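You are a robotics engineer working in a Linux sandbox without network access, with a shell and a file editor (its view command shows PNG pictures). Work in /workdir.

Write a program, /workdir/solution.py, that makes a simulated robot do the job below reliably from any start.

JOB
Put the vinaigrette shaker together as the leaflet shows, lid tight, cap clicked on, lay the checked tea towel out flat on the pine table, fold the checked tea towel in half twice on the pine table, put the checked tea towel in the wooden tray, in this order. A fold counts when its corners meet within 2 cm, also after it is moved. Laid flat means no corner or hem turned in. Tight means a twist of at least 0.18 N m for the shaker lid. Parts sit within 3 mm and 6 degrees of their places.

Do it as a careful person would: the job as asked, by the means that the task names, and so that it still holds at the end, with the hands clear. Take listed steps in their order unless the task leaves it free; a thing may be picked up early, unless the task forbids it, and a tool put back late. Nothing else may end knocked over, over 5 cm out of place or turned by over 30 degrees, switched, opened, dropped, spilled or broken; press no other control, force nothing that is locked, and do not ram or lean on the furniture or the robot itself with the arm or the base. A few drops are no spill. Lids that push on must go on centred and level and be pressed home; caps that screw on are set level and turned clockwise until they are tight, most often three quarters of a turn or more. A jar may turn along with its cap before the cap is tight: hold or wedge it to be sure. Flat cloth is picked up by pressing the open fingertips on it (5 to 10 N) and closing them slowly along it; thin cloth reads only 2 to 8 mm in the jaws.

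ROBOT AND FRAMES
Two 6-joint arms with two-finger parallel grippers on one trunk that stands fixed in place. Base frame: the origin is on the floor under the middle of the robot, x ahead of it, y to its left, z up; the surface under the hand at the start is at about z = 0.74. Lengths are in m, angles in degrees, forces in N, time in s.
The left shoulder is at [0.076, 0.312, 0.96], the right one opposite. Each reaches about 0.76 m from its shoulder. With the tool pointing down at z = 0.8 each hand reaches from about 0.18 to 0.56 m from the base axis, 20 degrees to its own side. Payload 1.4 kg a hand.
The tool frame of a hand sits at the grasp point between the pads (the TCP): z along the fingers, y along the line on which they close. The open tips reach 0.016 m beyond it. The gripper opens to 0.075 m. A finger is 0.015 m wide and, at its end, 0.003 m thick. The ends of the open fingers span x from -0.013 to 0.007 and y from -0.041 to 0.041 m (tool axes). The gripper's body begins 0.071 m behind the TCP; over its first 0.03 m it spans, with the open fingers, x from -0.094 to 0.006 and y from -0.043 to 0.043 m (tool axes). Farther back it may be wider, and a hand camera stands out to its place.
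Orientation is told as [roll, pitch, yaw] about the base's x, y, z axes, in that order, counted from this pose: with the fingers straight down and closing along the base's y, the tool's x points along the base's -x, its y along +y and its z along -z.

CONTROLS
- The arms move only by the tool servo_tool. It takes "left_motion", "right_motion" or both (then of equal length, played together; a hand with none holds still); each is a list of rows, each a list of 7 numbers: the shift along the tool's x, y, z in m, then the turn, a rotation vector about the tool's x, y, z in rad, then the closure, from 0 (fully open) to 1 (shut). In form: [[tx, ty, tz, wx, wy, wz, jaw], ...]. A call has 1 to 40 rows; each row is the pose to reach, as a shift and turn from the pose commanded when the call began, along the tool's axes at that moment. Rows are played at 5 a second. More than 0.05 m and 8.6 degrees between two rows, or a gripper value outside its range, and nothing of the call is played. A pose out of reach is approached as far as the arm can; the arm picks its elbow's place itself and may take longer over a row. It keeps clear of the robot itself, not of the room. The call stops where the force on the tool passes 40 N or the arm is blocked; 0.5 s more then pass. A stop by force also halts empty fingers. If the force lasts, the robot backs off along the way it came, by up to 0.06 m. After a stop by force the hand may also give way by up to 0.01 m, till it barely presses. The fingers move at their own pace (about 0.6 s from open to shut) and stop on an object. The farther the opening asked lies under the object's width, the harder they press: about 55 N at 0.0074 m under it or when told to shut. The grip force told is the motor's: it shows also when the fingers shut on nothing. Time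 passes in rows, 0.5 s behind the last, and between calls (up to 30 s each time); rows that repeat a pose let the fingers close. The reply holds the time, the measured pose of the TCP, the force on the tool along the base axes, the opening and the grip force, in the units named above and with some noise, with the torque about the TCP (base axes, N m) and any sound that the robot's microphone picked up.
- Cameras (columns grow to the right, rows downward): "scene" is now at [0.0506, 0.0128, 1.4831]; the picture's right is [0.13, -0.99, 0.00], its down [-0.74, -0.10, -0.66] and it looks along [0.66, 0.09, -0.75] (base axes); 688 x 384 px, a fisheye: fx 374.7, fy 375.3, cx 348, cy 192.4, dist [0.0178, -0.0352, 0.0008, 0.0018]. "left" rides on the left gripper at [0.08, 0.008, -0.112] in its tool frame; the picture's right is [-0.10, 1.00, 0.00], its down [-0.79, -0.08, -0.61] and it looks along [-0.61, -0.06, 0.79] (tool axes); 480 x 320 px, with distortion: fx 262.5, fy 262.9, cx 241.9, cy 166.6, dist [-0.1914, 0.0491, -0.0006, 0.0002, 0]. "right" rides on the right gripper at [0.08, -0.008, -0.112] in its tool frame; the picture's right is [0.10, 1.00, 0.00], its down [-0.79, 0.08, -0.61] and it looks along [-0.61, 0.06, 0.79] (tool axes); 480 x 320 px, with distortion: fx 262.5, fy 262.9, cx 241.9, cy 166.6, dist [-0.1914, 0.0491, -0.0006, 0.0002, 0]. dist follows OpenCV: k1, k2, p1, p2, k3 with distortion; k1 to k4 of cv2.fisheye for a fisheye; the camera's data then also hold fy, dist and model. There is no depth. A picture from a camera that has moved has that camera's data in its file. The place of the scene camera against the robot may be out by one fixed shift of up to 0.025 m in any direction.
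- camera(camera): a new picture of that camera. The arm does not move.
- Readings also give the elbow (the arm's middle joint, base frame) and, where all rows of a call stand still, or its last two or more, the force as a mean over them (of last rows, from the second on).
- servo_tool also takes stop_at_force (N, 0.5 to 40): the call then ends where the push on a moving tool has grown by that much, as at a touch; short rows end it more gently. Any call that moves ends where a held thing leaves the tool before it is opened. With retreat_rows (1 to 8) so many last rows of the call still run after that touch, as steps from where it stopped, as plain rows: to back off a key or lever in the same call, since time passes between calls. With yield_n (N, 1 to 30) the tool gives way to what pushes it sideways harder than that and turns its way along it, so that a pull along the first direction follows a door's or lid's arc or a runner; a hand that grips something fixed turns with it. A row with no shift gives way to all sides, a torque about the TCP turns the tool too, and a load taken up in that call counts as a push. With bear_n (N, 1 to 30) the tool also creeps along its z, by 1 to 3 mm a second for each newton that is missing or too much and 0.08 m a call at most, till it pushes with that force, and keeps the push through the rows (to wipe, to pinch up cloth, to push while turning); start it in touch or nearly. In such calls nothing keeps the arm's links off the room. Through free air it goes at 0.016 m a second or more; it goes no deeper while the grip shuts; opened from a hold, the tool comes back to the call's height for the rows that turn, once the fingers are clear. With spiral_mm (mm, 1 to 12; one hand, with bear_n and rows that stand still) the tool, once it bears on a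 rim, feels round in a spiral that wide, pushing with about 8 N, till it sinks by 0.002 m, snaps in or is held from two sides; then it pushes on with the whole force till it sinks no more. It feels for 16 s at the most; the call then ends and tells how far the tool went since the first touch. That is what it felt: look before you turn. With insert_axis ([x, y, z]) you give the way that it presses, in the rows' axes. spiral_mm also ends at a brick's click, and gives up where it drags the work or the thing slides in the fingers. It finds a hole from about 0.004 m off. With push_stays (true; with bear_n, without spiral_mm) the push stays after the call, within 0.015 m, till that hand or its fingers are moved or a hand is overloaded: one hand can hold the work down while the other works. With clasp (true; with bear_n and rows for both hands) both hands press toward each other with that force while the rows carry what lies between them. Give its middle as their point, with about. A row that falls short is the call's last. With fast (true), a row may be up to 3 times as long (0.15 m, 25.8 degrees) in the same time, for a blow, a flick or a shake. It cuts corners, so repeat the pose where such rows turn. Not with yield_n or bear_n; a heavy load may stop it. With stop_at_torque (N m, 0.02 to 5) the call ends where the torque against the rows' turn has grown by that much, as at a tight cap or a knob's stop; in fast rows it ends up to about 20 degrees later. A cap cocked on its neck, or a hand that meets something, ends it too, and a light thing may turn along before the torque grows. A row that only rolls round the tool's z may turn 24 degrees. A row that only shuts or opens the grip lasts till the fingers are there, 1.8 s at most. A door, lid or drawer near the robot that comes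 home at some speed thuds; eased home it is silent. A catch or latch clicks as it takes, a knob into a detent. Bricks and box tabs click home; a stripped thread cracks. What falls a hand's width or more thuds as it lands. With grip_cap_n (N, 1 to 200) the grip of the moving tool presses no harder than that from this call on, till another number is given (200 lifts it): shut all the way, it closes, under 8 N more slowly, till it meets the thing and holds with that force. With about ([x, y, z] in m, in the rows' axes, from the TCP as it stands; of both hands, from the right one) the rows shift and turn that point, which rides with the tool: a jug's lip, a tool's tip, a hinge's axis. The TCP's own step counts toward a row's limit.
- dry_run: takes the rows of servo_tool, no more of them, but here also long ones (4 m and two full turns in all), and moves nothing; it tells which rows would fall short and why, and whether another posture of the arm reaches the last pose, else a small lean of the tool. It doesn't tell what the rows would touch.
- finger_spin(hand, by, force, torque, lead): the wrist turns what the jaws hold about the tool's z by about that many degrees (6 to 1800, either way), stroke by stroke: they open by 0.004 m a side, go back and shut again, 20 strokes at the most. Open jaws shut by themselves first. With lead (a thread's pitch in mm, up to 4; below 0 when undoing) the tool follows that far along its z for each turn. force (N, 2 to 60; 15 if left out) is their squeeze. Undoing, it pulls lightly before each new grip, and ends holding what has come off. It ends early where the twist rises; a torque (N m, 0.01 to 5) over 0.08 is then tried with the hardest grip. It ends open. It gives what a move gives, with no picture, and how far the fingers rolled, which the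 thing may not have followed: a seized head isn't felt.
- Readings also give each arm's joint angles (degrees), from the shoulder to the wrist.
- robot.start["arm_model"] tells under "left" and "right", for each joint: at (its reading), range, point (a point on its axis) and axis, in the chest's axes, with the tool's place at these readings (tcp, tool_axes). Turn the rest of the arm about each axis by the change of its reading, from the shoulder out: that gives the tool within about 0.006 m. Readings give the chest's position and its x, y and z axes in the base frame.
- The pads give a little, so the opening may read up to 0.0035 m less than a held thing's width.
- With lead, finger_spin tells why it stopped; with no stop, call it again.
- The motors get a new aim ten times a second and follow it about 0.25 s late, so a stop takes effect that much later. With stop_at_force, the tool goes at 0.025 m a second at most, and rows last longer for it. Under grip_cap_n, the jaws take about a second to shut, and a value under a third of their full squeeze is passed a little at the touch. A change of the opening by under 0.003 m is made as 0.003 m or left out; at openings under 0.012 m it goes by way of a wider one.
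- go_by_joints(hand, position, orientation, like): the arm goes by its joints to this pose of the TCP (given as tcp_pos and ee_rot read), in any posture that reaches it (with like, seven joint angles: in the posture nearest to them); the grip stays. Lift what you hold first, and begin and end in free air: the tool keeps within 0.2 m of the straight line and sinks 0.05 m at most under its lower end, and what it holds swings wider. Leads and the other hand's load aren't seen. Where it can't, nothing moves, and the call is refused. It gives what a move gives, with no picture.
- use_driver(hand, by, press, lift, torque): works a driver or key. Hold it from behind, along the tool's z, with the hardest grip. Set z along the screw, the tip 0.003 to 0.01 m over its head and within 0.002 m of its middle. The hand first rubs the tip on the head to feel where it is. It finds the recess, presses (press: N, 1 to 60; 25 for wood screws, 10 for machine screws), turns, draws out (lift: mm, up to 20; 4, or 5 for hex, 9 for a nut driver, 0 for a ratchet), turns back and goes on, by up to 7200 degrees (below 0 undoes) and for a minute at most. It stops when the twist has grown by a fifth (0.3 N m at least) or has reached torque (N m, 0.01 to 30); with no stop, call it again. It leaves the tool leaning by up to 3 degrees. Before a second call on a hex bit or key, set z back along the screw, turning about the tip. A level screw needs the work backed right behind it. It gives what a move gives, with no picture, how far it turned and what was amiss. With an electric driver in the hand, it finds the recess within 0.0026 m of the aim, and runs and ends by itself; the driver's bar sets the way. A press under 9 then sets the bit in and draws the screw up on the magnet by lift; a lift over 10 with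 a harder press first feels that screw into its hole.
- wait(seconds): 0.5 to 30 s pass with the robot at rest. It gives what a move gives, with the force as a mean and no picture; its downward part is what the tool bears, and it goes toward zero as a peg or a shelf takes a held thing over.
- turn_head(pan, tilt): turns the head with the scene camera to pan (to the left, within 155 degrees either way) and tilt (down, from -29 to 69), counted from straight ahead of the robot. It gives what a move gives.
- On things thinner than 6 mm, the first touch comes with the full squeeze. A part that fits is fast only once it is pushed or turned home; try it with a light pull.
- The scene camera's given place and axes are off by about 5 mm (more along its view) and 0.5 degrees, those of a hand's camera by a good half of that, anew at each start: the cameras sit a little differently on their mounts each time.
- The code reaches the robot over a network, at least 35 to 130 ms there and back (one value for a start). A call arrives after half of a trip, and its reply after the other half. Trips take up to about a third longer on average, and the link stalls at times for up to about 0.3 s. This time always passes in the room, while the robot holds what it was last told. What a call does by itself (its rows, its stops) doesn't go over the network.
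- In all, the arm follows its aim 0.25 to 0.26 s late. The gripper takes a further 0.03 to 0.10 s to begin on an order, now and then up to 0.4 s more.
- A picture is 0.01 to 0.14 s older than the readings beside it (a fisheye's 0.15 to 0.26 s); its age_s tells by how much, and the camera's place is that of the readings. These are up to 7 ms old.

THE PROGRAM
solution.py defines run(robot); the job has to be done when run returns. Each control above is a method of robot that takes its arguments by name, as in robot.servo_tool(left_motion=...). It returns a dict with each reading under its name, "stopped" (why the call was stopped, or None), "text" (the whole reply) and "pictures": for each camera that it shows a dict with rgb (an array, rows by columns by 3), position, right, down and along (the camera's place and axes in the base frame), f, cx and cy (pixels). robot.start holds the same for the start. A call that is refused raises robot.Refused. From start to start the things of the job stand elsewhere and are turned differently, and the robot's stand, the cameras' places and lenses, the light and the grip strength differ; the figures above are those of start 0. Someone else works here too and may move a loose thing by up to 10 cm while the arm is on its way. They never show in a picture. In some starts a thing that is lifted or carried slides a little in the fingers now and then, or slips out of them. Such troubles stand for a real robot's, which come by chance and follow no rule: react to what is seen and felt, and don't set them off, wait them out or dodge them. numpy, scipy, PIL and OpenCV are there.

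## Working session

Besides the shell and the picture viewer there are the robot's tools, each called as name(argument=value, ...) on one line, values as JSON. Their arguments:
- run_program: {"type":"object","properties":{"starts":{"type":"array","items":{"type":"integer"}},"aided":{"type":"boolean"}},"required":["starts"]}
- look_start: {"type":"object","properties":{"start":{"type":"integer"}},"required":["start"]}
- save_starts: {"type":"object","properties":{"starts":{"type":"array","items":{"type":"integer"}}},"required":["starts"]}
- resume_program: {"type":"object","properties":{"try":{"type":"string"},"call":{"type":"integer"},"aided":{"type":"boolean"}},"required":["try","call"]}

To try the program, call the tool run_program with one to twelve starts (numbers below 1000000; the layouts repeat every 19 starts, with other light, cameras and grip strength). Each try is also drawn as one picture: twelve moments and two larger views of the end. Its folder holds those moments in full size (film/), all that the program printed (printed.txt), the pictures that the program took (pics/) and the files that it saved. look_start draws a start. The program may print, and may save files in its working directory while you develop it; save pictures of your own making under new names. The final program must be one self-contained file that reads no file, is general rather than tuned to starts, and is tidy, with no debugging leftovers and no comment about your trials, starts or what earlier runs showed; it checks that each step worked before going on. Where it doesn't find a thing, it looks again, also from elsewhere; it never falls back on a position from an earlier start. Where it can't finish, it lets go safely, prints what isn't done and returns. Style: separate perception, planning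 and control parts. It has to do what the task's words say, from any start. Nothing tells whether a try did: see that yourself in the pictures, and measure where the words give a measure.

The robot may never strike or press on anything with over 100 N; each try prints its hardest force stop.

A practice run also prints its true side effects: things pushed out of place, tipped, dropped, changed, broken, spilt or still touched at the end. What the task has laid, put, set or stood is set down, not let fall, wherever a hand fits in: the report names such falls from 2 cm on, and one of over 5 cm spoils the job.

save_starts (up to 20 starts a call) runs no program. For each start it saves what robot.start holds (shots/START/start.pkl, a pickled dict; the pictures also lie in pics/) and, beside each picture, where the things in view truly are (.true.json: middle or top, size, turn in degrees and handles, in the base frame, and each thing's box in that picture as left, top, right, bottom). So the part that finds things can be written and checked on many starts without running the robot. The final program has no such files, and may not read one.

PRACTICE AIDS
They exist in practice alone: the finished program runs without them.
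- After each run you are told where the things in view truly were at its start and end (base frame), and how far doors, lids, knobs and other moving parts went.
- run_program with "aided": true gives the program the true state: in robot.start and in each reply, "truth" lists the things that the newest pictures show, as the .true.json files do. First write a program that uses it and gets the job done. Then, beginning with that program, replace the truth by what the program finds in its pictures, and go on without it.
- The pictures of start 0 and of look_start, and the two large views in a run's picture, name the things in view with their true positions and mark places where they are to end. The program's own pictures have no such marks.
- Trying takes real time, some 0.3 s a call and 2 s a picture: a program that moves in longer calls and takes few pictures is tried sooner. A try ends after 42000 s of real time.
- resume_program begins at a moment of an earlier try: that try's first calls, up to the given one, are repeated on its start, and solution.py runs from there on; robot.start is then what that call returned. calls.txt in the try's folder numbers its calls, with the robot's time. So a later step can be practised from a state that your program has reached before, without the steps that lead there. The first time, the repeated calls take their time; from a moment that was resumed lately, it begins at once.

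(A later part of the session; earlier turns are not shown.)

```bash
cd /workdir/dev; cat >> xn.py <<'E'
def pinch1(job,S,arm,point,pose,gap,force=8):
    rig=job.rig; job.hover(arm,pose)
    seen=S.seen_again(point,job.glance(arm,point)); trace('again',arm.name,seen is not None and mm(seen-point))
    pose=pose if seen is None else pose.shifted(seen-point)
    pose=job.level(arm,job.press_on(arm,pose,gap,force,0.0015),gap)
    rig.look(arm); trace('down',arm.name,mm(norm((C()-fingertips(arm))[:,:2])),round(angle_between(pose.R[:,2],-UP)))
    job.close_on(arm,pose,np.zeros(3))
def cross1(job,S,inset=0.037,gap=0.056,lift=0.05):
    rig=job.rig; L,R=rig.arms; w,l=S.size; spots={L:S.at(-w/2+inset,0),R:S.at(w/2-inset,0)}
    P={a:job.plan(a,spots[a],[(0,S.yaw)],gap) for a in spots}
    pinch1(job,S,L,spots[L],P[L],gap)
    s=station_of(L); keep_=R.goal; R.goal=R.joints_for(P[R].raised(0.03)); route=plan_carry(rig.arms,{L:[replace(s,point=s.point+UP*lift*k,lean=UPRIGHT) for k in (0.9,1,1)]}); R.goal=keep_
    rig.follow({L:route[L][-1:]},pace=0.012); spy('tent'); checkpoint('tent',rig,(job.layout,job.parts,None))
    pinch1(job,S,R,spots[R],P[R],gap); spy('both')
    drop=0.97*l/2-gap/2; checkpoint('held1',rig,(job.layout,job.parts,(drop,w-2*inset,S.yaw,list(job.sag.values()))))
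    return drop,w-2*inset,S.yaw
def lay1(job,drop,span,yaw,psi=-12,side=1,c=(0.41,-0.06),**o):
    L,R=job.rig.arms; way=heading(psi+90*side); mid=vec(c,TABLE)-way*0.12; span=span*0.975
    lay(job,drop,{L:mid-heading(psi)*span/2,R:mid+heading(psi)*span/2},way,psi-yaw,**o)
E
for o in "psi=0" "psi=-12" "psi=-20" "psi=0,side=-1" "psi=-12,side=-1"; do ./mk.sh xn.py 030_start62 laid "lay1(job,*cross1(job,sheet(job)),$o); away(job,'fold1')" >/dev/null; echo $o; python3 fk.py 030_start62 laid 2>&1 | grep -v fold1 | tail -6 | cut -c1-300; done
```

```text
psi=0
  guard 0.027 25 26 0.009 [array([0.272, 0.04 , 0.768]), array([0.552, 0.025, 0.758])]
  guard 0.027 4 5 0.012 [array([0.272, 0.04 , 0.768]), array([0.552, 0.025, 0.758])]
  guard 0.027 5 6 0.016 [array([0.271, 0.041, 0.819]), array([0.551, 0.024, 0.808])]
5.581713438034058 ['0.04 [(32, 32, -1, 0), (40, 40, -1, 0)]', '0.04 [(46, 46, 0, 0), (38, 35, 0, 0)]', '0.027 [(42, 26, 0, 0), (36, 30, 0, 0)]']
rows 245
psi=-12
5.313129425048828 ['0.04 [(32, 32, -1, 0), (40, 40, -1, 0)]', '0.04 [(38, 38, -12, 0), (37, 31, -12, 0)]', '0.04 [(34, 26, -12, 0), (37, 37, -12, 0)]']
rows 246
psi=-20
5.373544216156006 ['0.04 [(32, 32, -1, 0), (40, 40, -1, 0)]', '0.04 [(34, 34, -20, 0), (37, 29, -20, 0)]', '0.045 [(30, 27, -20, 0), (37, 37, -20, 0)]']
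rows 247
psi=0,side=-1
4.969443321228027 ['0.04 [(32, 32, -1, 0), (40, 40, -1, 0)]', '0.051 [(29, 25, 0, 0), (57, 57, 0, 0)]', '0.033 [(25, 20, 0, 0), (53, 26, 0, 0)]']
rows 246
psi=-12,side=-1
5.13288426399231 ['0.04 [(32, 32, -1, 0), (40, 40, -1, 0)]', '0.062 [(30, 25, -12, 0), (57, 57, -12, 0)]', '0.032 [(25, 20, -12, 0), (53, 26, -12, 0)]']
rows 247
```

```bash
cd /workdir/dev; ./mk.sh xn.py 030_start62 laid "lay1(job,*cross1(job,sheet(job)),psi=-15); away(job,'fold1')"
```

```text
resume 030_start62 call 379
```

resume_program(try="030_start62", call=379, aided=true)

```text
start 62: the program ran to its end; ended at 902 s after 49 calls; force stops 0; side effects: none; picture: runs/079_start62/film.png
truly, at the start (base frame, m): vinaigrette shaker middle [0.567, 0.199, 0.767], turned 81.0 degrees; strainer insert middle [0.406, 0.342, 0.754], turned -126.0 degrees; shaker lid middle [0.308, 0.396, 0.764], turned -136.0 degrees; spout cap middle [0.326, 0.236, 0.755], turned -21.0 degrees; checked tea towel middle [0.373, -0.029, 0.764], its own corners [[0.402, -0.084, 0.741], [0.246, 0.004, 0.741], [0.295, -0.092, 0.743], [0.57, -0.007, 0.741]], 16% lying open; pine table top [0.535, -0.05, 0.74], turned -90.0 degrees; linen tray top [0.336, -0.437, 0.745], turned -99.0 degrees; prep board middle [0.36, 0.296, 0.743], turned -94.0 degrees
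truly, at the end (base frame, m): vinaigrette shaker middle [0.387, 0.424, 0.8], turned 4.0 degrees; shaker lid middle [0.387, 0.424, 0.862], turned 98.0 degrees; spout cap middle [0.387, 0.424, 0.878], turned 9.0 degrees; checked tea towel middle [0.393, -0.062, 0.744], its own corners [[0.195, -0.14, 0.745], [0.284, -0.066, 0.741], [0.516, -0.224, 0.747], [0.536, -0.218, 0.741]], 49% lying open; pine table top [0.535, -0.05, 0.74], turned -90.0 degrees; linen tray top [0.336, -0.437, 0.745], turned -99.0 degrees; wooden tray middle [0.336, -0.437, 0.755], turned -99.0 degrees; prep board middle [0.36, 0.296, 0.743], turned -94.0 degrees
[428] fold1 c1-c0 [89, 74, -4] c2-c3 [-20, -6, 6] c3-c0 [341, -78, -4] max 350 350 open 0.49 top 0.769
real 216 calls 428
```

```bash
cd /workdir/dev; ./t.sh 079_start62; python3 v9.py 079_start62:381:470 4 0.85 s
```

```text
[380] sheet [365, 502] -1.3 c1-c0 [21, 482, -15] c2-c3 [29, 494, 0] c3-c0 [335, -11, -16] max 605 605 open 0.95 top 0.76
[382] again left [-4, -3, 0]
[390] pressed [-0.885  0.595  1.808] 9.6 7.87
[394] level left [-22, -20, 34, 25] -0.84
[395] down left [237, 249, 409, 383] 16
[398] pinched left 0.002 -1 17 holds c1 at [-35. 204.  -7.]
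[400] tent [[200, -248, 2], [226, 137, 1], [567, 192, 1], [549, -284, 1]] []
[400] checkpoint tent
[402] again right [12, 0, 0]
[408] pressed [-0.761  1.344  2.849] 10.52 7.9
[409] level right [-22, -3] -0.57
[410] down right [417, 385, 237, 240] 32
[413] pinched right 0.002 -1 32 holds c2 at [  4. 217. -13.]
[414] both [[213, -249, 2], [226, 135, 1], [573, 177, 1], [564, -257, 1]] []
[414] checkpoint held1
[414] carry 0.04 [(30, 30, -1, 0), (41, 41, -1, 0)]
[416] lifted [[258, -33, 23], [305, -4, 48], [548, -63, 10], [574, -52, 28]] []
[416] carry 0.04 [(35, 35, -15, 0), (37, 29, -15, 0)]
[418] hang [[211, -202, 19], [258, -184, 42], [471, -296, 3], [494, -284, 20]] []
[418] carry 0.041 [(31, 26, -15, 0), (37, 37, -15, 0)]
[421] landed [[195, -138, 5], [285, -67, 1], [517, -224, 6], [537, -218, 1]] [([-2, 3, -4], {}), ([9, -4, 3], {})]
[421] c1-c0 [90, 71, -4] c2-c3 [-20, -6, 5] c3-c0 [342, -80, -4] max 351 351 open 0.48 top 0.765
[424] opened [[195, -140, 5], [285, -66, 1], [516, -224, 6], [536, -218, 1]] [([-4, -6, 2], {}), ([11, -1, 4], {})]
[428] fold1 c1-c0 [89, 74, -4] c2-c3 [-20, -6, 6] c3-c0 [341, -78, -4] max 350 350 open 0.49 top 0.769
[428] checkpoint fold1
[382, 395, 398, 400, 402, 410, 413, 414, 416, 418, 420, 421, 423, 424, 428]
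```

View /workdir/view/a.png

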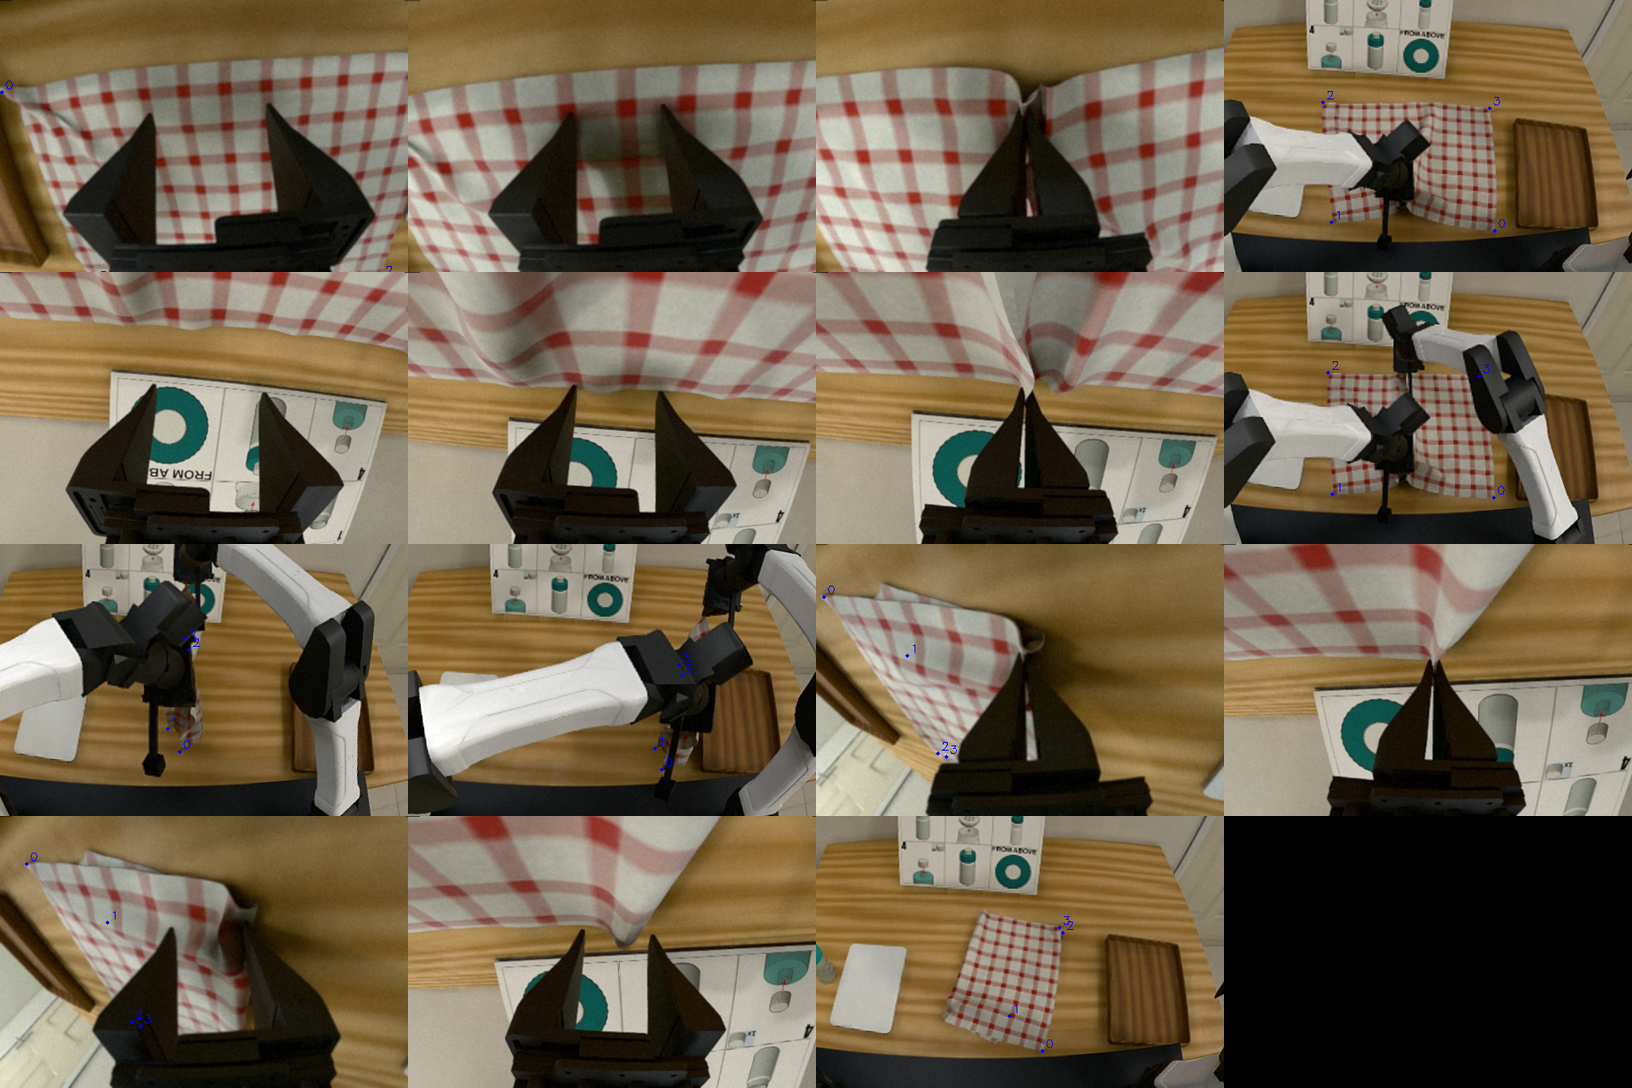

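```bash
cd /workdir/dev; cat >> xn.py <<'E'
def lever(arm,pose):
    axis=unit(np.cross(pose.R[:,1],UP)); return (arm.torque-np.cross(pose.R@TIPS,arm.force))@axis/max(arm.force[2],3)
def seat(job,poses,gap,hard=20,soft=12,rounds=2):
    rig=job.rig; up={a:p.raised(0.02) for a,p in poses.items()}
    rig.straight(up,pace=0.015,gap=gap); rig.settle(up,within=0.0015,tries=4)
    rig.straight({a:p.raised(0.004) for a,p in poses.items()},pace=0.006,free=False)
    for force in [6]+[hard]*rounds+[soft]:
        goals={a:Pose(at_height(p.to_base(TIPS),fingertips(a)[2])-a.pose.R@TIPS,a.pose.R) if a.force[2]>3 else p.raised(0.002) for a,p in poses.items()}
        rig.follow({a:[g] for a,g in goals.items()},least=3,push={a:-UP*force for a in poses},hold=3)
        trace('seat',[(round(a.force[2],1),mm(lever(a,a.pose)),round(math.degrees(a.pose.R[2,1]),2),mm(fingertips(a)-poses[a].to_base(TIPS))) for a in poses])
def bench(job,trials,inset=0.025):
    rig=job.rig; L,R=rig.arms; S=sheet(job); l,w=S.size; spots={L:S.at(0,w/2-inset),R:S.at(0,-w/2+inset)}
    P={a:job.plan(a,p,[(0,S.yaw+90),(0,S.yaw-90)],0.07) for a,p in spots.items()}
    for a in P: job.hover(a,P[a])
    for gap,hard,soft in trials:
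        Q={}
        for a in P:
            seen=S.seen_again(spots[a],job.glance(a,spots[a])); Q[a]=P[a] if seen is None else P[a].shifted(seen-spots[a])
        trace('TRIAL',gap,hard,soft,[mm(Q[a].p-P[a].p) for a in P])
        seat(job,Q,gap,hard,soft); rig.look(L); rig.look(R); c0=C(); h0={a:fingertips(a) for a in P}
        job.work_jaws({a:np.zeros(3) for a in P},0); rig.look(L); rig.look(R); c1=C()
        for a,ks in ((L,[1,2]),(R,[0,3])): trace(a.name,'before',mm((c0[ks]-h0[a])[:,0]),'after',mm((c1[ks]-fingertips(a))[:,0]),'hand',mm(fingertips(a)-h0[a]),a.opening,round(a.force[2],1))
        job.work_jaws({a:np.zeros(3) for a in P},gap+0.004)
        rig.straight({a:overhead(a,P[a],P[a].p[2]+0.065) for a in P},pace=0.015,hold=3); rig.look(L); trace('restored',mm((C()-c0)[:,:2]))
E
./mk.sh xn.py 030_start62 laid "bench(job,[(0.056,20,12),(0.07,20,12),(0.056,20,20),(0.048,20,12)])"
```

```text
resume 030_start62 call 379
```

resume_program(try="030_start62", call=379, aided=true)

```text
start 62: the program ran to its end; ended at 960 s after 80 calls; force stops 0; side effects: none; picture: runs/080_start62/film.png
truly, at the start (base frame, m): vinaigrette shaker middle [0.567, 0.199, 0.767], turned 81.0 degrees; strainer insert middle [0.406, 0.342, 0.754], turned -126.0 degrees; shaker lid middle [0.308, 0.396, 0.764], turned -136.0 degrees; spout cap middle [0.326, 0.236, 0.755], turned -21.0 degrees; checked tea towel middle [0.373, -0.029, 0.764], its own corners [[0.402, -0.084, 0.741], [0.246, 0.004, 0.741], [0.295, -0.092, 0.743], [0.57, -0.007, 0.741]], 16% lying open; pine table top [0.535, -0.05, 0.74], turned -90.0 degrees; linen tray top [0.336, -0.437, 0.745], turned -99.0 degrees; prep board middle [0.36, 0.296, 0.743], turned -94.0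 degrees
truly, at the end (base frame, m): vinaigrette shaker middle [0.387, 0.424, 0.8], turned 4.0 degrees; checked tea towel middle [0.411, -0.041, 0.743], its own corners [[0.259, -0.287, 0.749], [0.265, 0.206, 0.741], [0.572, 0.201, 0.741], [0.538, -0.291, 0.741]], 84% lying open; pine table top [0.535, -0.05, 0.74], turned -90.0 degrees; linen tray top [0.336, -0.437, 0.745], turned -99.0 degrees; prep board middle [0.36, 0.296, 0.743], turned -94.0 degrees; wooden tray middle [0.336, -0.437, 0.755], turned -99.0 degrees; shaker leaflet middle [0.772, 0.039, 0.873], turned -96.0 degrees
real 485 calls 459
```

```bash
cd /workdir/dev; ./t.sh 080_start62
```

```text
[380] sheet [365, 502] -1.3 c1-c0 [21, 482, -15] c2-c3 [29, 494, 0] c3-c0 [335, -11, -16] max 605 605 open 0.95 top 0.76
[384] TRIAL 0.056 20 12 [[1, 1, 0], [-3, 0, 0]]
[391] seat [((7.6), -28, -0.75, [-4, 3, -2]), ((0.6), -16, -0.34, [6, 7, 11])]
[392] seat [((20.3), 35, -2.56, [-4, 1, -3]), ((27.5), 26, 0.75, [0, 5, 6])]
[393] seat [((21.6), 33, -4.38, [-4, 1, -2]), ((15.4), 18, 0.75, [4, 6, 7])]
[394] seat [((13.9), 38, -6.09, [-3, 2, 0]), ((11.2), 29, -0.13, [4, 6, 8])]
[397]    > stopped in row 7 (right hand): the held thing left the tool; the commanded pose is now the measured one
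[398]    > stopped in row 2 (left hand): the held thing left the tool; the commanded pose is now the measured one
[401] left before [-160, 183] after [-133, 165] hand [0, 0, -3] 0.0018 20.1
[401] right before [-168, 169] after [-154, 162] hand [-4, -5, -1] 0.0018 16
[404] restored [[4, -6], [18, 2], [-16, 1], [-7, 4]]
[406] TRIAL 0.07 20 12 [[-9, 6, 0], [-8, -3, 0]]
[413] seat [((8.0), -36, -0.45, [-4, 2, -1]), ((1.6), -15, 0.35, [0, 2, 8])]
[414] seat [((19.8), 27, -1.78, [-4, 0, -3]), ((29.6), 30, 1.23, [-3, 3, 6])]
[415] seat [((21.8), 38, -3.0, [-4, 0, -2]), ((24.2), -4, 2.11, [-1, 2, 7])]
[416] seat [((12.8), 37, -4.23, [-3, 0, 0]), ((15.4), -43, 2.3, [-1, 2, 7])]
[421] left before [-134, 176] after [-154, 148] hand [13, -2, -2] 0.0024 10.8
[421] right before [-155, 171] after [-139, 143] hand [3, 0, 0] 0.0022 14.3
[424] restored [[16, -1], [-14, 1], [-6, -2], [-9, 4]]
[426] TRIAL 0.056 20 20 [[9, 8, 0], [0, 0, 0]]
[430] seat [((8.8), -25, -0.43, [-3, 2, -2]), ((1.8), 21, 0.42, [0, 0, 8])]
[431] seat [((18.9), 33, -2.04, [-4, 0, -3]), ((28.1), 27, 1.11, [-4, -1, 6])]
[432] seat [((21.4), 33, -3.45, [-3, 0, -2]), ((23.8), 4, 2.0, [-1, 0, 7])]
[433] seat [((21.2), 37, -4.67, [-3, 0, -2]), ((23.3), -32, 2.49, [-1, -1, 7])]
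[438] left before [-166, 152] after [-156, 137] hand [12, -3, -2] 0.0028 19.4
[438] right before [-148, 154] after [-144, 139] hand [4, 1, 0] 0.006 22
[441] restored [[3, 5], [16, 4], [-1, 2], [-6, -2]]
[443] TRIAL 0.048 20 12 [[-17, 6, 0], [15, -1, 0]]
[448] seat [((7.6), 12, -0.46, [-1, 1, -1]), ((2.0), -3, 0.1, [0, 0, 8])]
[449] seat [((21.8), 29, -1.77, [-2, 0, -2]), ((29.4), 20, 0.89, [-3, -1, 5])]
[450] seat [((22.8), 30, -2.87, [-1, 0, -2]), ((24.8), 11, 1.78, [-1, -1, 6])]
[451] seat [((14.8), 31, -3.79, [-1, 1, 0]), ((14.4), -30, 2.37, [-1, -1, 7])]
[456] left before [-126, 175] after [-140, 162] hand [13, -2, -1] 0 12.8
[456] right before [-160, 134] after [-155, 119] hand [5, 1, 0] 0.0086 13.2
[459] restored [[7, -4], [-6, -2], [0, -2], [-8, -5]]
```

```bash
cd /workdir/dev; cat > /tmp/k.py <<'E'
from env import *
L=load_log('080_start62'); vs={v.call:v for v in L['views']}; print(sorted(vs))
ims=[cv2.resize(vs[c].rgb[20:200,105:375],(450,300),interpolation=cv2.INTER_CUBIC) for c in (395,400,396,401,417,420,418,421,434,437,435,438,452,455,453,456) if c in vs]
show(ims,4,1)
E
python3 - < /tmp/k.py
```

```text
[380, 383, 384, 395, 396, 400, 401, 404, 405, 406, 417, 418, 420, 421, 424, 425, 426, 434, 435, 437, 438, 441, 442, 443, 452, 453, 455, 456, 459]
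```

View /workdir/view/a.png

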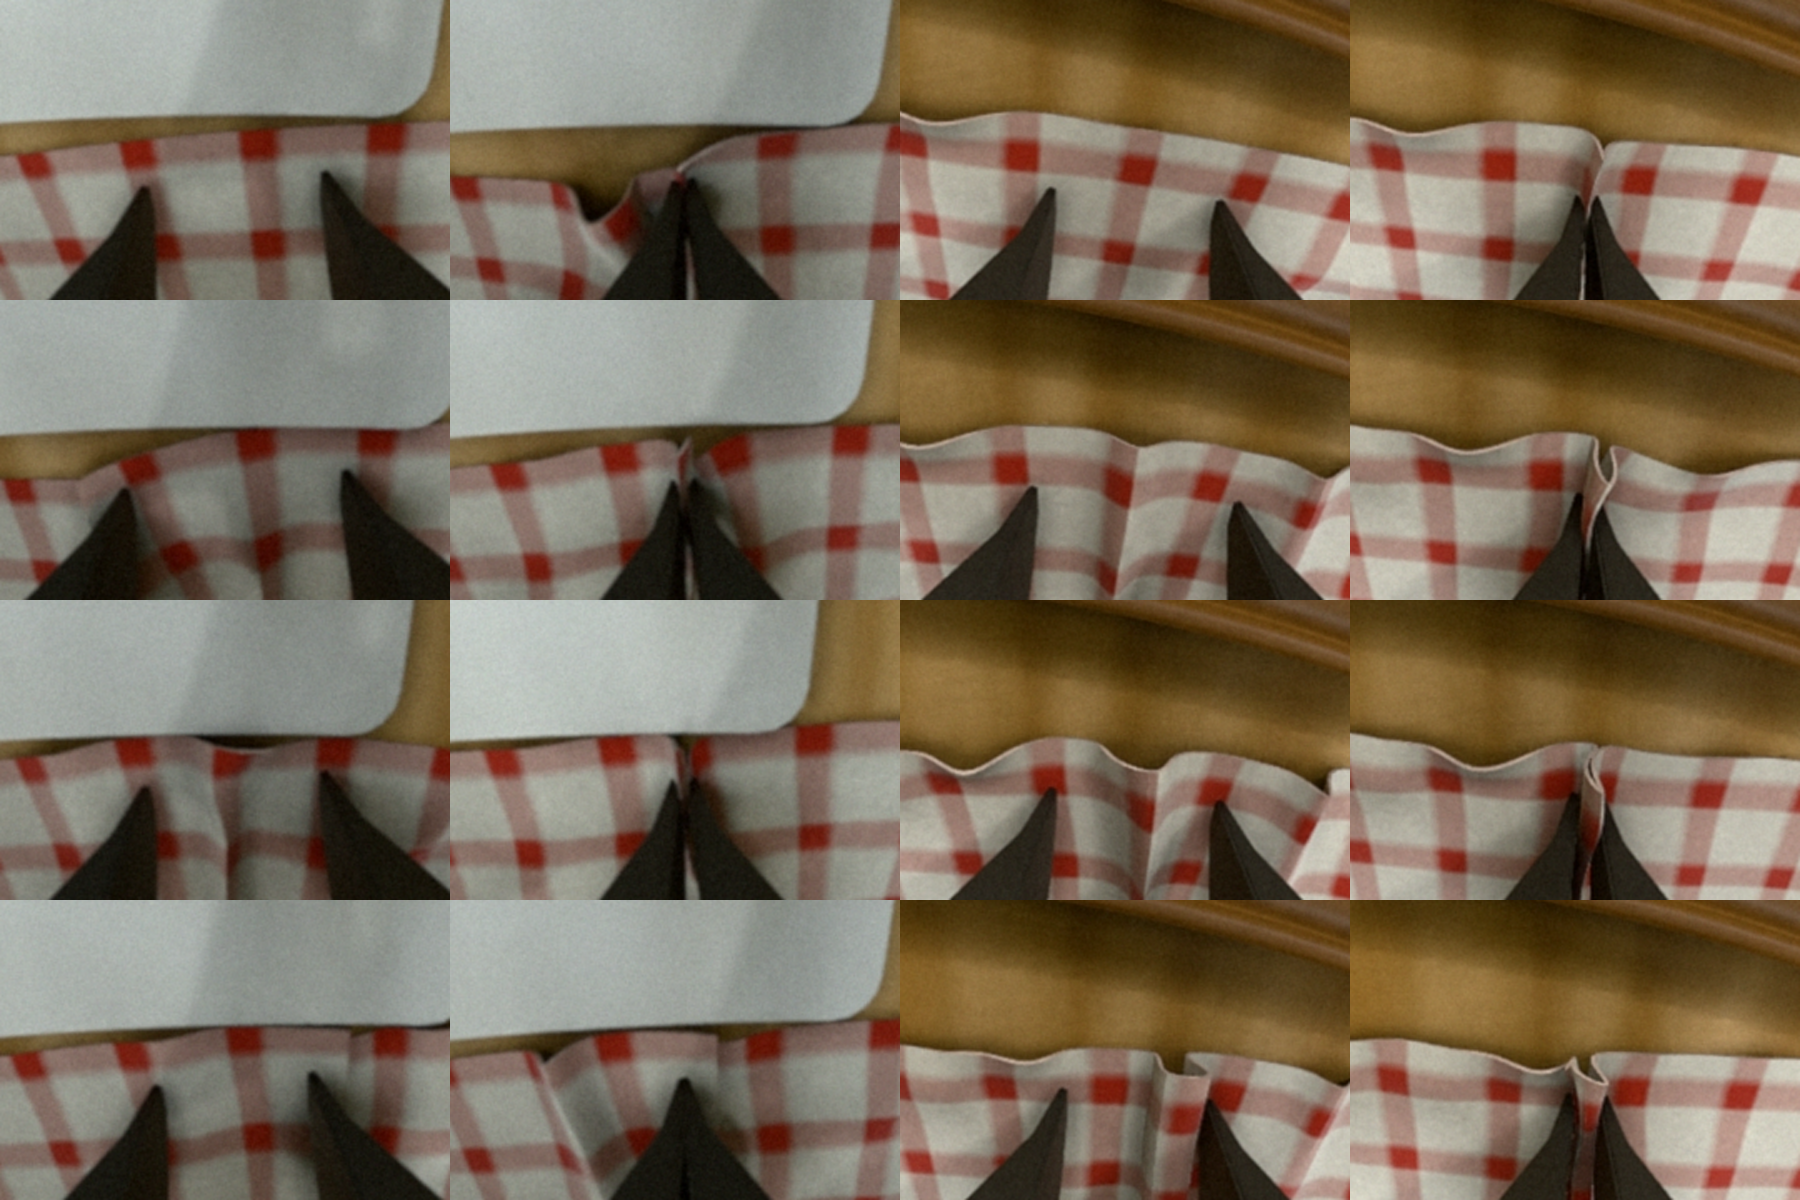

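```bash
cd /workdir/dev; python3 - <<'E'
s=open('src/40_control.py').read()
a=s.index('    def nudge(self'); b=s.index('    def grip(self')
s=s[:a]+'''    def nudge(self, goals):
        """Moves the aims of pressing tools a little, by just as much as takes their targets to {arm: Pose}."""
        motions = {}
        for arm, pose in goals.items():
            change = arm.joints_for(pose) - arm.goal
            track = [(arm.aim + change * share, arm.course, Step(arm.goal, arm.gap, arm.load)) for share in (0, 1, 1, 1, 1)]
            arm.aim, arm.goal = arm.aim + change, arm.goal + change
            motions[arm.name + "_motion"] = self._relative(arm, track)
        self._servo(list(goals), motions, {})

'''+s[b:]
open('src/40_control.py','w').write(s)
s=open('src/60_towel.py').read()
s=s.replace("self.rig.nudge(arm, arm.target.turned(turn, arm.target.to_base(TIPS)))","self.rig.nudge({arm: arm.target.turned(turn, arm.target.to_base(TIPS))})")
open('src/60_towel.py','w').write(s)
E
grep -n "nudge" src/*; cat > xo.py <<'E'
def resume(robot):
    rig,(layout,parts,extra)=restore(robot,BLOB); job=Folder(rig,layout,parts.values()); job.parts=parts; job.extra=extra; return job
def cp(job,name,extra=None): checkpoint(name,job.rig,(job.layout,job.parts,extra))
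def away(job,name):
    c=job.survey(); trace(name,*gaps(),level=0); cp(job,name); return c
def sheet(job,yaw=0):
    S=Sheet(job.survey(),yaw); trace('sheet',mm(S.size),round(S.yaw,1),mm(S.at(0,0))); return S
def roll_of(pose): return math.degrees(pose.R[2,1])
def rolled(pose,angle): return pose.turned(rotation(unit(np.cross(pose.R[:,1],UP))*angle),pose.to_base(TIPS))
def lever(arm):
    pose=arm.pose; return (arm.torque-np.cross(pose.R@TIPS,arm.force))@unit(np.cross(pose.R[:,1],UP))/max(arm.force[2],3)
def plan_pair(arms,spots,line,room,gap):
    options={}
    for arm,spot in spots.items():
        poses=[(pitch,tips_at(spot,tool_axes(line+side,pitch))) for side in (0,180) for pitch in range(-40,41,8)]
        options[arm]=[(cost,pose) for pitch,pose in poses if (cost:=awkwardness(arm,pose,room,gap)+(pitch/24)**2)<math.inf]
    for picks in sorted(itertools.product(*options.values()),key=lambda picks:sum(c for c,_ in picks)):
        poses=dict(zip(options,(p for _,p in picks)))
        if arm_gap(arms,poses)>0.033: return poses
    raise Trouble('no room for both hands')
def press(job,poses,force):
    rig=job.rig; low={a:p.raised(0.004) for a,p in poses.items()}; pushes={a:0.0 for a in poses}
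    rig.straight(low,pace=0.006,free=False)
    for _ in range(7):
        light=[a for a in poses if a.force[2]<force-2]
        if not light: break
        for a in light: pushes[a]+=min(force-a.force[2],4 if a.force[2]<3 else 7)
        rig.follow({a:[low[a]] for a in light},least=2,push={a:-UP*pushes[a] for a in light})
    for a,p in poses.items(): job.sag[a]=a.pose.p[2]-p.p[2]
    trace('pressed',[(mm(a.pose.p-p.p),round(a.force[2],1)) for a,p in poses.items()])
def level(job,arms,gap):
    bounds={a:[-math.inf,math.inf] for a in arms}; last={a:0 for a in arms}; log={a:[] for a in arms}
    for _ in range(9):
        goals={}
        for a in arms:
            lv,roll=lever(a),roll_of(a.pose); log[a].append((round(roll,2),mm(lv)))
            if abs(lv)<0.22*gap: continue
            way=np.sign(lv); bounds[a][int(lv<0)]=roll
            step=np.clip((bounds[a][int(lv>0)]-roll)*way/2,0.2,0.8*min(abs(lv)/(gap/2),1)**2+0.1)+0.3*(way!=last[a]); last[a]=way
            goals[a]=rolled(a.target,way*step)
        if not goals: break
        job.rig.nudge(goals)
    for a in arms: trace('level',a.name,str(log[a]).replace('np.float64',''),round(a.force[2],1))
def pleat_miss(job,S,arm,axis,gap):
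    """where the middle between the fingers is on the cloth"""
    view=job.rig.look(arm); pose=rolled(arm.pose,-roll_of(arm.pose)); tip=at_height(pose.to_base(TIPS),TABLE+0.002)
    view.pose=tips_at(tip,pose.R).then(arm.mount); cloth=Cloth(view,job.layout,patch(tip))
    way=pose.R[:2,1]*np.sign(pose.R[:,1]@heading(S.yaw+90*axis)); along,across=(cloth.checks-tip[:2])@way,cross2(way,cloth.checks-tip[:2]); out=[]
    for side in (-1,1):
        d=side*along-arm.opening/2; near=(d>0.004)&(d<0.055)&(abs(across)<0.05)
        out.append(wrap(-S.middle[axis]-side*(d[near]+gap/2)+side*0.006,CHECK)-side*0.006)
    trace('miss',arm.name,[mm(o) for o in out])
    return np.mean([np.median(o) for o in out]) if all(len(o) for o in out) else None
def ridge(job,S,spots,axis,gap=0.056,force=16):
    rig=job.rig; way=heading(S.yaw+90*axis); poses=plan_pair(rig.arms,spots,bearing(way)+90,job.room,gap)
    trace('pair',[(round(yaw_of(p)),round(angle_between(p.R[:,2],-UP))) for p in poses.values()],round(arm_gap(rig.arms,poses),3))
    for a,p in poses.items(): job.hover(a,p)
    for a in poses:
        seen=S.seen_again(spots[a],job.glance(a,spots[a])); trace('again',a.name,seen is not None and mm(seen-spots[a]))
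        if seen is not None: poses[a]=poses[a].shifted(seen-spots[a])
    todo=dict(poses)
    for attempt in range(3):
        up={a:p.raised(0.02) for a,p in todo.items()}
        rig.straight(up,pace=0.015,gap=gap,free=attempt==0); rig.settle(up,within=0.0012,tries=4)
        press(job,todo,force); level(job,list(todo),gap)
        miss={a:pleat_miss(job,S,a,axis,gap) for a in todo}
        todo={a:rolled(todo[a],0).shifted(at_height(fingertips(a)-todo[a].to_base(TIPS),0)*0-way*m) for a,m in miss.items() if m is not None and abs(m)>0.002}
        if not todo: break
    job.work_jaws({a:np.zeros(3) for a in spots},0)
    miss={a:pleat_miss(job,S,a,axis,gap) for a in spots}
    rig.straight({a:a.pose.raised(0.006) for a in poses},pace=0.01)
    job.holding|=set(spots); spy('ridge'); trace([a.opening for a in spots]); job.check_grips()
def lay(job,drop,centre,way,turn=0,drag=0.04,floor=0.008,back=10,taut=0.004,relax=0.5):
    """centre: of the free hem"""
    rig=job.rig; L,R=rig.arms; starts={a:station_of(a) for a in rig.arms}; d=at_height(starts[L].point-starts[R].point,0); half=rotation(UP*turn)@unit(d)*(norm(d)+taut)/2
    job.carry({a:[replace(s,point=at_height(s.point,TABLE+h)+unit(d)*a.side*taut/2) for h in (0.06,drop+0.03)] for a,s in starts.items()},hold=2); spy('lifted')
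    st=lambda a,ahead,h,b=0: Station(vec(centre,TABLE)+half*a.side+way*ahead+UP*(h+job.sag[a]),starts[a].yaw+turn,rotation(UP*turn)@starts[a].lean-way*b)
    job.carry({a:[st(a,-drag-0.03,drop+0.03)] for a in rig.arms},hold=6); spy('hang'); trace([np.round(a.force,1) for a in rig.arms])
    heights=np.arange(drop-0.01,0.03,-0.03)
    job.carry({a:[st(a,drop-draping(h,0.012)-drag*h/drop,h,back*(1-h/drop)) for h in heights]+[st(a,drop,floor,back)] for a in rig.arms},pace=0.015); spy('landed',L,R); trace(*gaps())
    job.release(L,R); job.withdraw()
def foldL(job,S,inset=0.028,gap=0.056,far=0.5,**o):
    L,R=job.rig.arms; w,l=S.size; ridge(job,S,{L:S.at(0,l/2-inset),R:S.at(0,-l/2+inset)},0,gap)
    drop=0.95*w/2-gap/2; cp(job,'held1',(drop,S.yaw,list(job.sag.values())))
    lay(job,drop,vec(far,S.at(0,0)[1]),heading(180),-S.yaw,**o)
def swivel(job,S,centre,yaw,reach=0.13):
    rig=job.rig; poses={}
    for a in rig.arms:
        poses[a]=job.plan(a,S.at(0,reach*a.side),[(0,S.yaw)],WIDEST); job.hover(a,poses[a])
    rig.straight({a:p.raised(0.02) for a,p in poses.items()},pace=0.02); press(job,poses,6); c=S.at(0,0)
    rig.follow({a:[a.target.turned(rotation(UP*(yaw-S.yaw)*k),c).shifted((vec(centre,TABLE)-c)*k) for k in np.linspace(0,1,7)[1:]] for a in poses},pace=0.012,push={a:a.load for a in poses},free=False)
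    trace([np.round(a.force,1) for a in poses]); rig.straight({a:overhead(a,a.target,0.82) for a in poses},pace=0.015,hold=0); job.withdraw()
def foldX(job,S,inset=0.02,gap=0.056,far=0.52,**o):
    L,R=job.rig.arms; w,l=S.size; ridge(job,S,{L:S.at(w/2-inset,0),R:S.at(-w/2+inset,0)},1,gap)
    drop=0.97*l/2-gap/2; cp(job,'held2',(drop,S.yaw,list(job.sag.values())))
    lay(job,drop,vec(far,-0.05),heading(180),90-S.yaw,**o)
E
./mk.sh xo.py 030_start62 laid "foldL(job,sheet(job)); away(job,'fold1'); swivel(job,sheet(job),(0.385,-0.03),40); away(job,'turned')"; python3 fk.py 030_start62 laid 2>&1 | tail -5 | cut -c1-300
```

```text
src/40_control.py:235:    def nudge(self, goals):
src/60_towel.py:58:            self.rig.nudge({arm: arm.target.turned(turn, arm.target.to_base(TIPS))})
resume 030_start62 call 379
  close right [ 0.411 -0.294  0.76 ] 0.002
  close right [ 0.416 -0.281  0.76 ] 0.002
[0] turned c1-c0 [21, 482, -15] c2-c3 [29, 494, 0] c3-c0 [335, -11, -16] max 605 605 open 0.95 top 0.76
5.066302537918091 ['0.212 [(5, 5, -91, 0), (4, 4, 89, 0)]', '0.225 [(17, 17, -90, 0), (15, 15, 90, 0)]', '0.197 [(11, 4, -90, 0), (10, 2, 90, 0)]']
rows 313
```

resume_program(try="030_start62", call=379, aided=true)

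```text
start 62: the program ran to its end; ended at 921 s after 59 calls; force stops 0; side effects: none; picture: runs/081_start62/film.png
truly, at the start (base frame, m): vinaigrette shaker middle [0.567, 0.199, 0.767], turned 81.0 degrees; strainer insert middle [0.406, 0.342, 0.754], turned -126.0 degrees; shaker lid middle [0.308, 0.396, 0.764], turned -136.0 degrees; spout cap middle [0.326, 0.236, 0.755], turned -21.0 degrees; checked tea towel middle [0.373, -0.029, 0.764], its own corners [[0.402, -0.084, 0.741], [0.246, 0.004, 0.741], [0.295, -0.092, 0.743], [0.57, -0.007, 0.741]], 16% lying open; pine table top [0.535, -0.05, 0.74], turned -90.0 degrees; linen tray top [0.336, -0.437, 0.745], turned -99.0 degrees; prep board middle [0.36, 0.296, 0.743], turned -94.0 degrees
truly, at the end (base frame, m): vinaigrette shaker middle [0.387, 0.424, 0.8], turned 4.0 degrees; shaker lid middle [0.387, 0.424, 0.862], turned 98.0 degrees; spout cap middle [0.387, 0.424, 0.878], turned 9.0 degrees; checked tea towel middle [0.392, -0.032, 0.743], its own corners [[0.579, -0.221, 0.742], [0.352, 0.211, 0.745], [0.312, 0.218, 0.748], [0.591, -0.187, 0.741]], 50% lying open; pine table top [0.535, -0.05, 0.74], turned -90.0 degrees; linen tray top [0.336, -0.437, 0.745], turned -99.0 degrees; wooden tray middle [0.336, -0.437, 0.755], turned -99.0 degrees; prep board middle [0.36, 0.296, 0.743], turned -94.0 degrees
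[427] fold1 c1-c0 [44, 496, 11] c2-c3 [-10, 492, 0] c3-c0 [28, 21, -1] max 513 513 open 0.49 top 0.777
[438] turned c1-c0 [-227, 432, 3] c2-c3 [-279, 405, 7] c3-c0 [12, 34, -1] max 514 514 open 0.5 top 0.777
real 288 calls 438
```

```bash
cd /workdir/dev; ./t.sh 081_start62 400; python3 v9.py 081_start62:385:480 4 0.85 s
```

```text
[380] sheet [365, 502] -1.3 [414, -44, 740]
[380] pair [(-91, 0), (89, 0)] 0.209
[383] again left [1, 1, 0]
[384] again right [-3, 0, 0]
[392] pressed [([-3, 0, -3], (16.1)), ([0, 1, 8], (16.8))]
[395] level left [(-0.94, -22), (-1.15, -6), (-1.15, -2), (-1.24, -2)] 16.7
[395] level right [(-0.18, 25), (0.41, 22), (0.9, 23), (1.88, 0)] 16.6
[396] miss left [[-3, -6], [-1, -4]]
[397] miss right [[-1, 1], [4, 4]]
[403] pressed [([-4, 0, -3], (16.8))]
[407] level left [(-0.93, -30), (-1.54, 25), (-1.54, 20), (-1.44, 18), (-1.34, 11)] 20
[408] miss left [[0, -2, 1], [3, 3]]
[410] miss left [[3, 1, 3], [0, 3]]
[411] miss right [[2, -2, 0], [3, -3, 3]]
[413] ridge [[257, -293, 3], [270, 205, 1], [569, 201, 1], [543, -292, 1]] []
[413] [0.0024, 0.0026]
[413] checkpoint held1
[413] carry 0.208 [(3, 3, -91, 0), (3, 3, 89, 0)]
[415] lifted [[395, -298, 47], [418, 196, 22], [405, 212, 53], [441, -264, 37]] []
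[415] carry 0.222 [(16, 16, -90, 0), (15, 15, 90, 0)]
[417] hang [[572, -305, 52], [571, 189, 19], [558, 204, 50], [625, -260, 51]] []
[417] [array([-3.6,  0.8, -1. ]), array([-4.6, -0.4, -1.6])]
[417] carry 0.194 [(11, 4, -90, 0), (10, 3, 90, 0)]
[420] landed [[470, -304, 2], [513, 192, 14], [489, 209, 1], [498, -283, 1]] [([-6, 5, -2], {}), ([3, -1, 0], {})]
[420] c1-c0 [43, 496, 12] c2-c3 [-9, 492, 0] c3-c0 [28, 21, -1] max 513 513 open 0.47 top 0.766
[423] opened [[469, -304, 2], [513, 192, 13], [488, 209, 1], [497, -283, 1]] [([-6, 4, -1], {}), ([2, -2, 1], {})]
[427] fold1 c1-c0 [44, 496, 11] c2-c3 [-10, 492, 0] c3-c0 [28, 21, -1] max 513 513 open 0.49 top 0.777
[427] checkpoint fold1
[428] sheet [185, 501] 1 [416, -42, 740]
[433] pressed [([-2, 0, 1], (4.8)), ([-2, 9, 7], (6.0))]
[434] [array([ 3.9, -0. ,  6.2]), array([-4.6, -2.2,  1.2])]
[438] turned c1-c0 [-227, 432, 3] c2-c3 [-279, 405, 7] c3-c0 [12, 34, -1] max 514 514 open 0.5 top 0.777
[438] checkpoint turned
[396, 397, 408, 410, 411, 413, 415, 417, 419, 420, 422, 423, 427, 428, 438]
```

View /workdir/view/a.png

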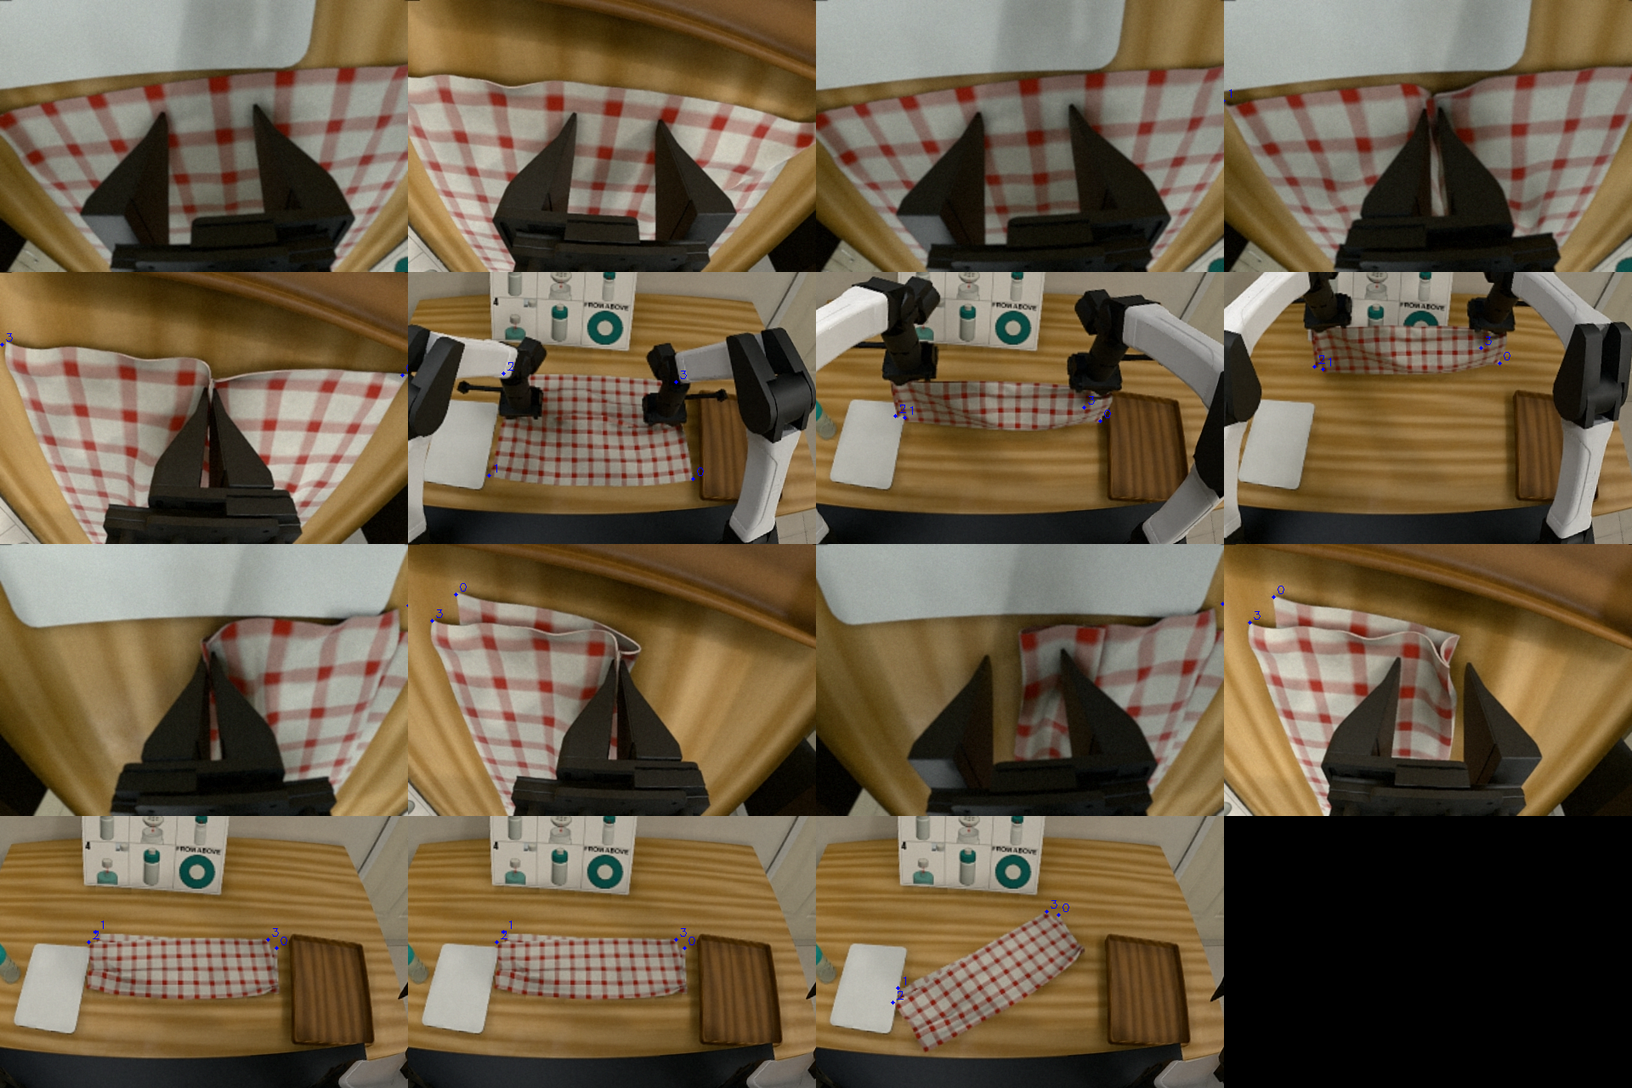

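```bash
cd /workdir/dev; cat >> xo.py <<'E'
def lay(job,drop,centre,way,turn=0,drag=0.04,floor=0.008,back=10,taut=0.004,pull=4,slope=0.012):
    rig=job.rig; L,R=rig.arms; starts={a:station_of(a) for a in rig.arms}; d=at_height(starts[L].point-starts[R].point,0); half=rotation(UP*turn)@unit(d)*(norm(d)+taut)/2
    def state(n): trace(n,'span',mm(norm(fingertips(L)-fingertips(R))-norm(d)),[np.round(a.force,1) for a in rig.arms])
    job.carry({a:[replace(s,point=at_height(s.point,TABLE+0.03)+unit(d)*a.side*taut/2)] for a,s in starts.items()},hold=0,pace=0.008,push={a:unit(d)*a.side*pull for a in rig.arms})
    job.carry({a:[replace(s,point=at_height(s.point,TABLE+drop+0.03)+unit(d)*a.side*taut/2)] for a,s in starts.items()},hold=2,push={a:a.load for a in rig.arms}); spy('lifted'); state('')
    st=lambda a,ahead,h,b=0: Station(vec(centre,TABLE)+half*a.side+way*ahead+UP*(h+job.sag[a]),starts[a].yaw+turn,rotation(UP*turn)@starts[a].lean-way*b)
    push={a:unit(half)*a.side*pull for a in rig.arms}
    job.carry({a:[st(a,-drag-0.03,drop+0.03)] for a in rig.arms},hold=6,push=push); spy('hang'); state('')
    heights=np.arange(drop-0.01,0.03,-0.03)
    job.carry({a:[st(a,drop-draping(h,slope)-drag*h/drop,h,back*(1-h/drop)) for h in heights]+[st(a,drop,floor,back)] for a in rig.arms},pace=0.015,push=push); spy('landed',L,R); trace(*gaps()); state('')
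    rig.relax(L,R); job.release(L,R); job.withdraw()
def relay(job,centre,turn0=0,**o):
    drop,yaw,sag=job.extra; job.sag=dict(zip(job.rig.arms,sag)); job.holding=set(job.rig.arms); lay(job,drop,vec(centre),heading(180),turn0-yaw,**o)
E
./mk.sh xo.py 081_start62 held1 "relay(job,(0.5,-0.044)); away(job,'fold1')"
```

```text
resume 081_start62 call 413
```

resume_program(try="081_start62", call=413, aided=true)

```text
start 62: the program ran to its end; ended at 893 s after 16 calls; force stops 0; side effects: none; picture: runs/082_start62/film.png
truly, at the start (base frame, m): vinaigrette shaker middle [0.567, 0.199, 0.767], turned 81.0 degrees; strainer insert middle [0.406, 0.342, 0.754], turned -126.0 degrees; shaker lid middle [0.308, 0.396, 0.764], turned -136.0 degrees; spout cap middle [0.326, 0.236, 0.755], turned -21.0 degrees; checked tea towel middle [0.373, -0.029, 0.764], its own corners [[0.402, -0.084, 0.741], [0.246, 0.004, 0.741], [0.295, -0.092, 0.743], [0.57, -0.007, 0.741]], 16% lying open; pine table top [0.535, -0.05, 0.74], turned -90.0 degrees; linen tray top [0.336, -0.437, 0.745], turned -99.0 degrees; prep board middle [0.36, 0.296, 0.743], turned -94.0 degrees
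truly, at the end (base frame, m): vinaigrette shaker middle [0.387, 0.424, 0.8], turned 4.0 degrees; shaker lid middle [0.387, 0.424, 0.862], turned 98.0 degrees; spout cap middle [0.387, 0.424, 0.878], turned 9.0 degrees; checked tea towel middle [0.415, -0.044, 0.743], its own corners [[0.467, -0.305, 0.743], [0.512, 0.19, 0.754], [0.488, 0.208, 0.741], [0.495, -0.282, 0.741]], 50% lying open; pine table top [0.535, -0.05, 0.74], turned -90.0 degrees; linen tray top [0.336, -0.437, 0.745], turned -99.0 degrees; wooden tray middle [0.336, -0.437, 0.755], turned -99.0 degrees; prep board middle [0.36, 0.296, 0.743], turned -94.0 degrees
[429] fold1 c1-c0 [45, 495, 11] c2-c3 [-7, 490, 0] c3-c0 [28, 23, -2] max 513 513 open 0.5 top 0.777
real 79 calls 429
```

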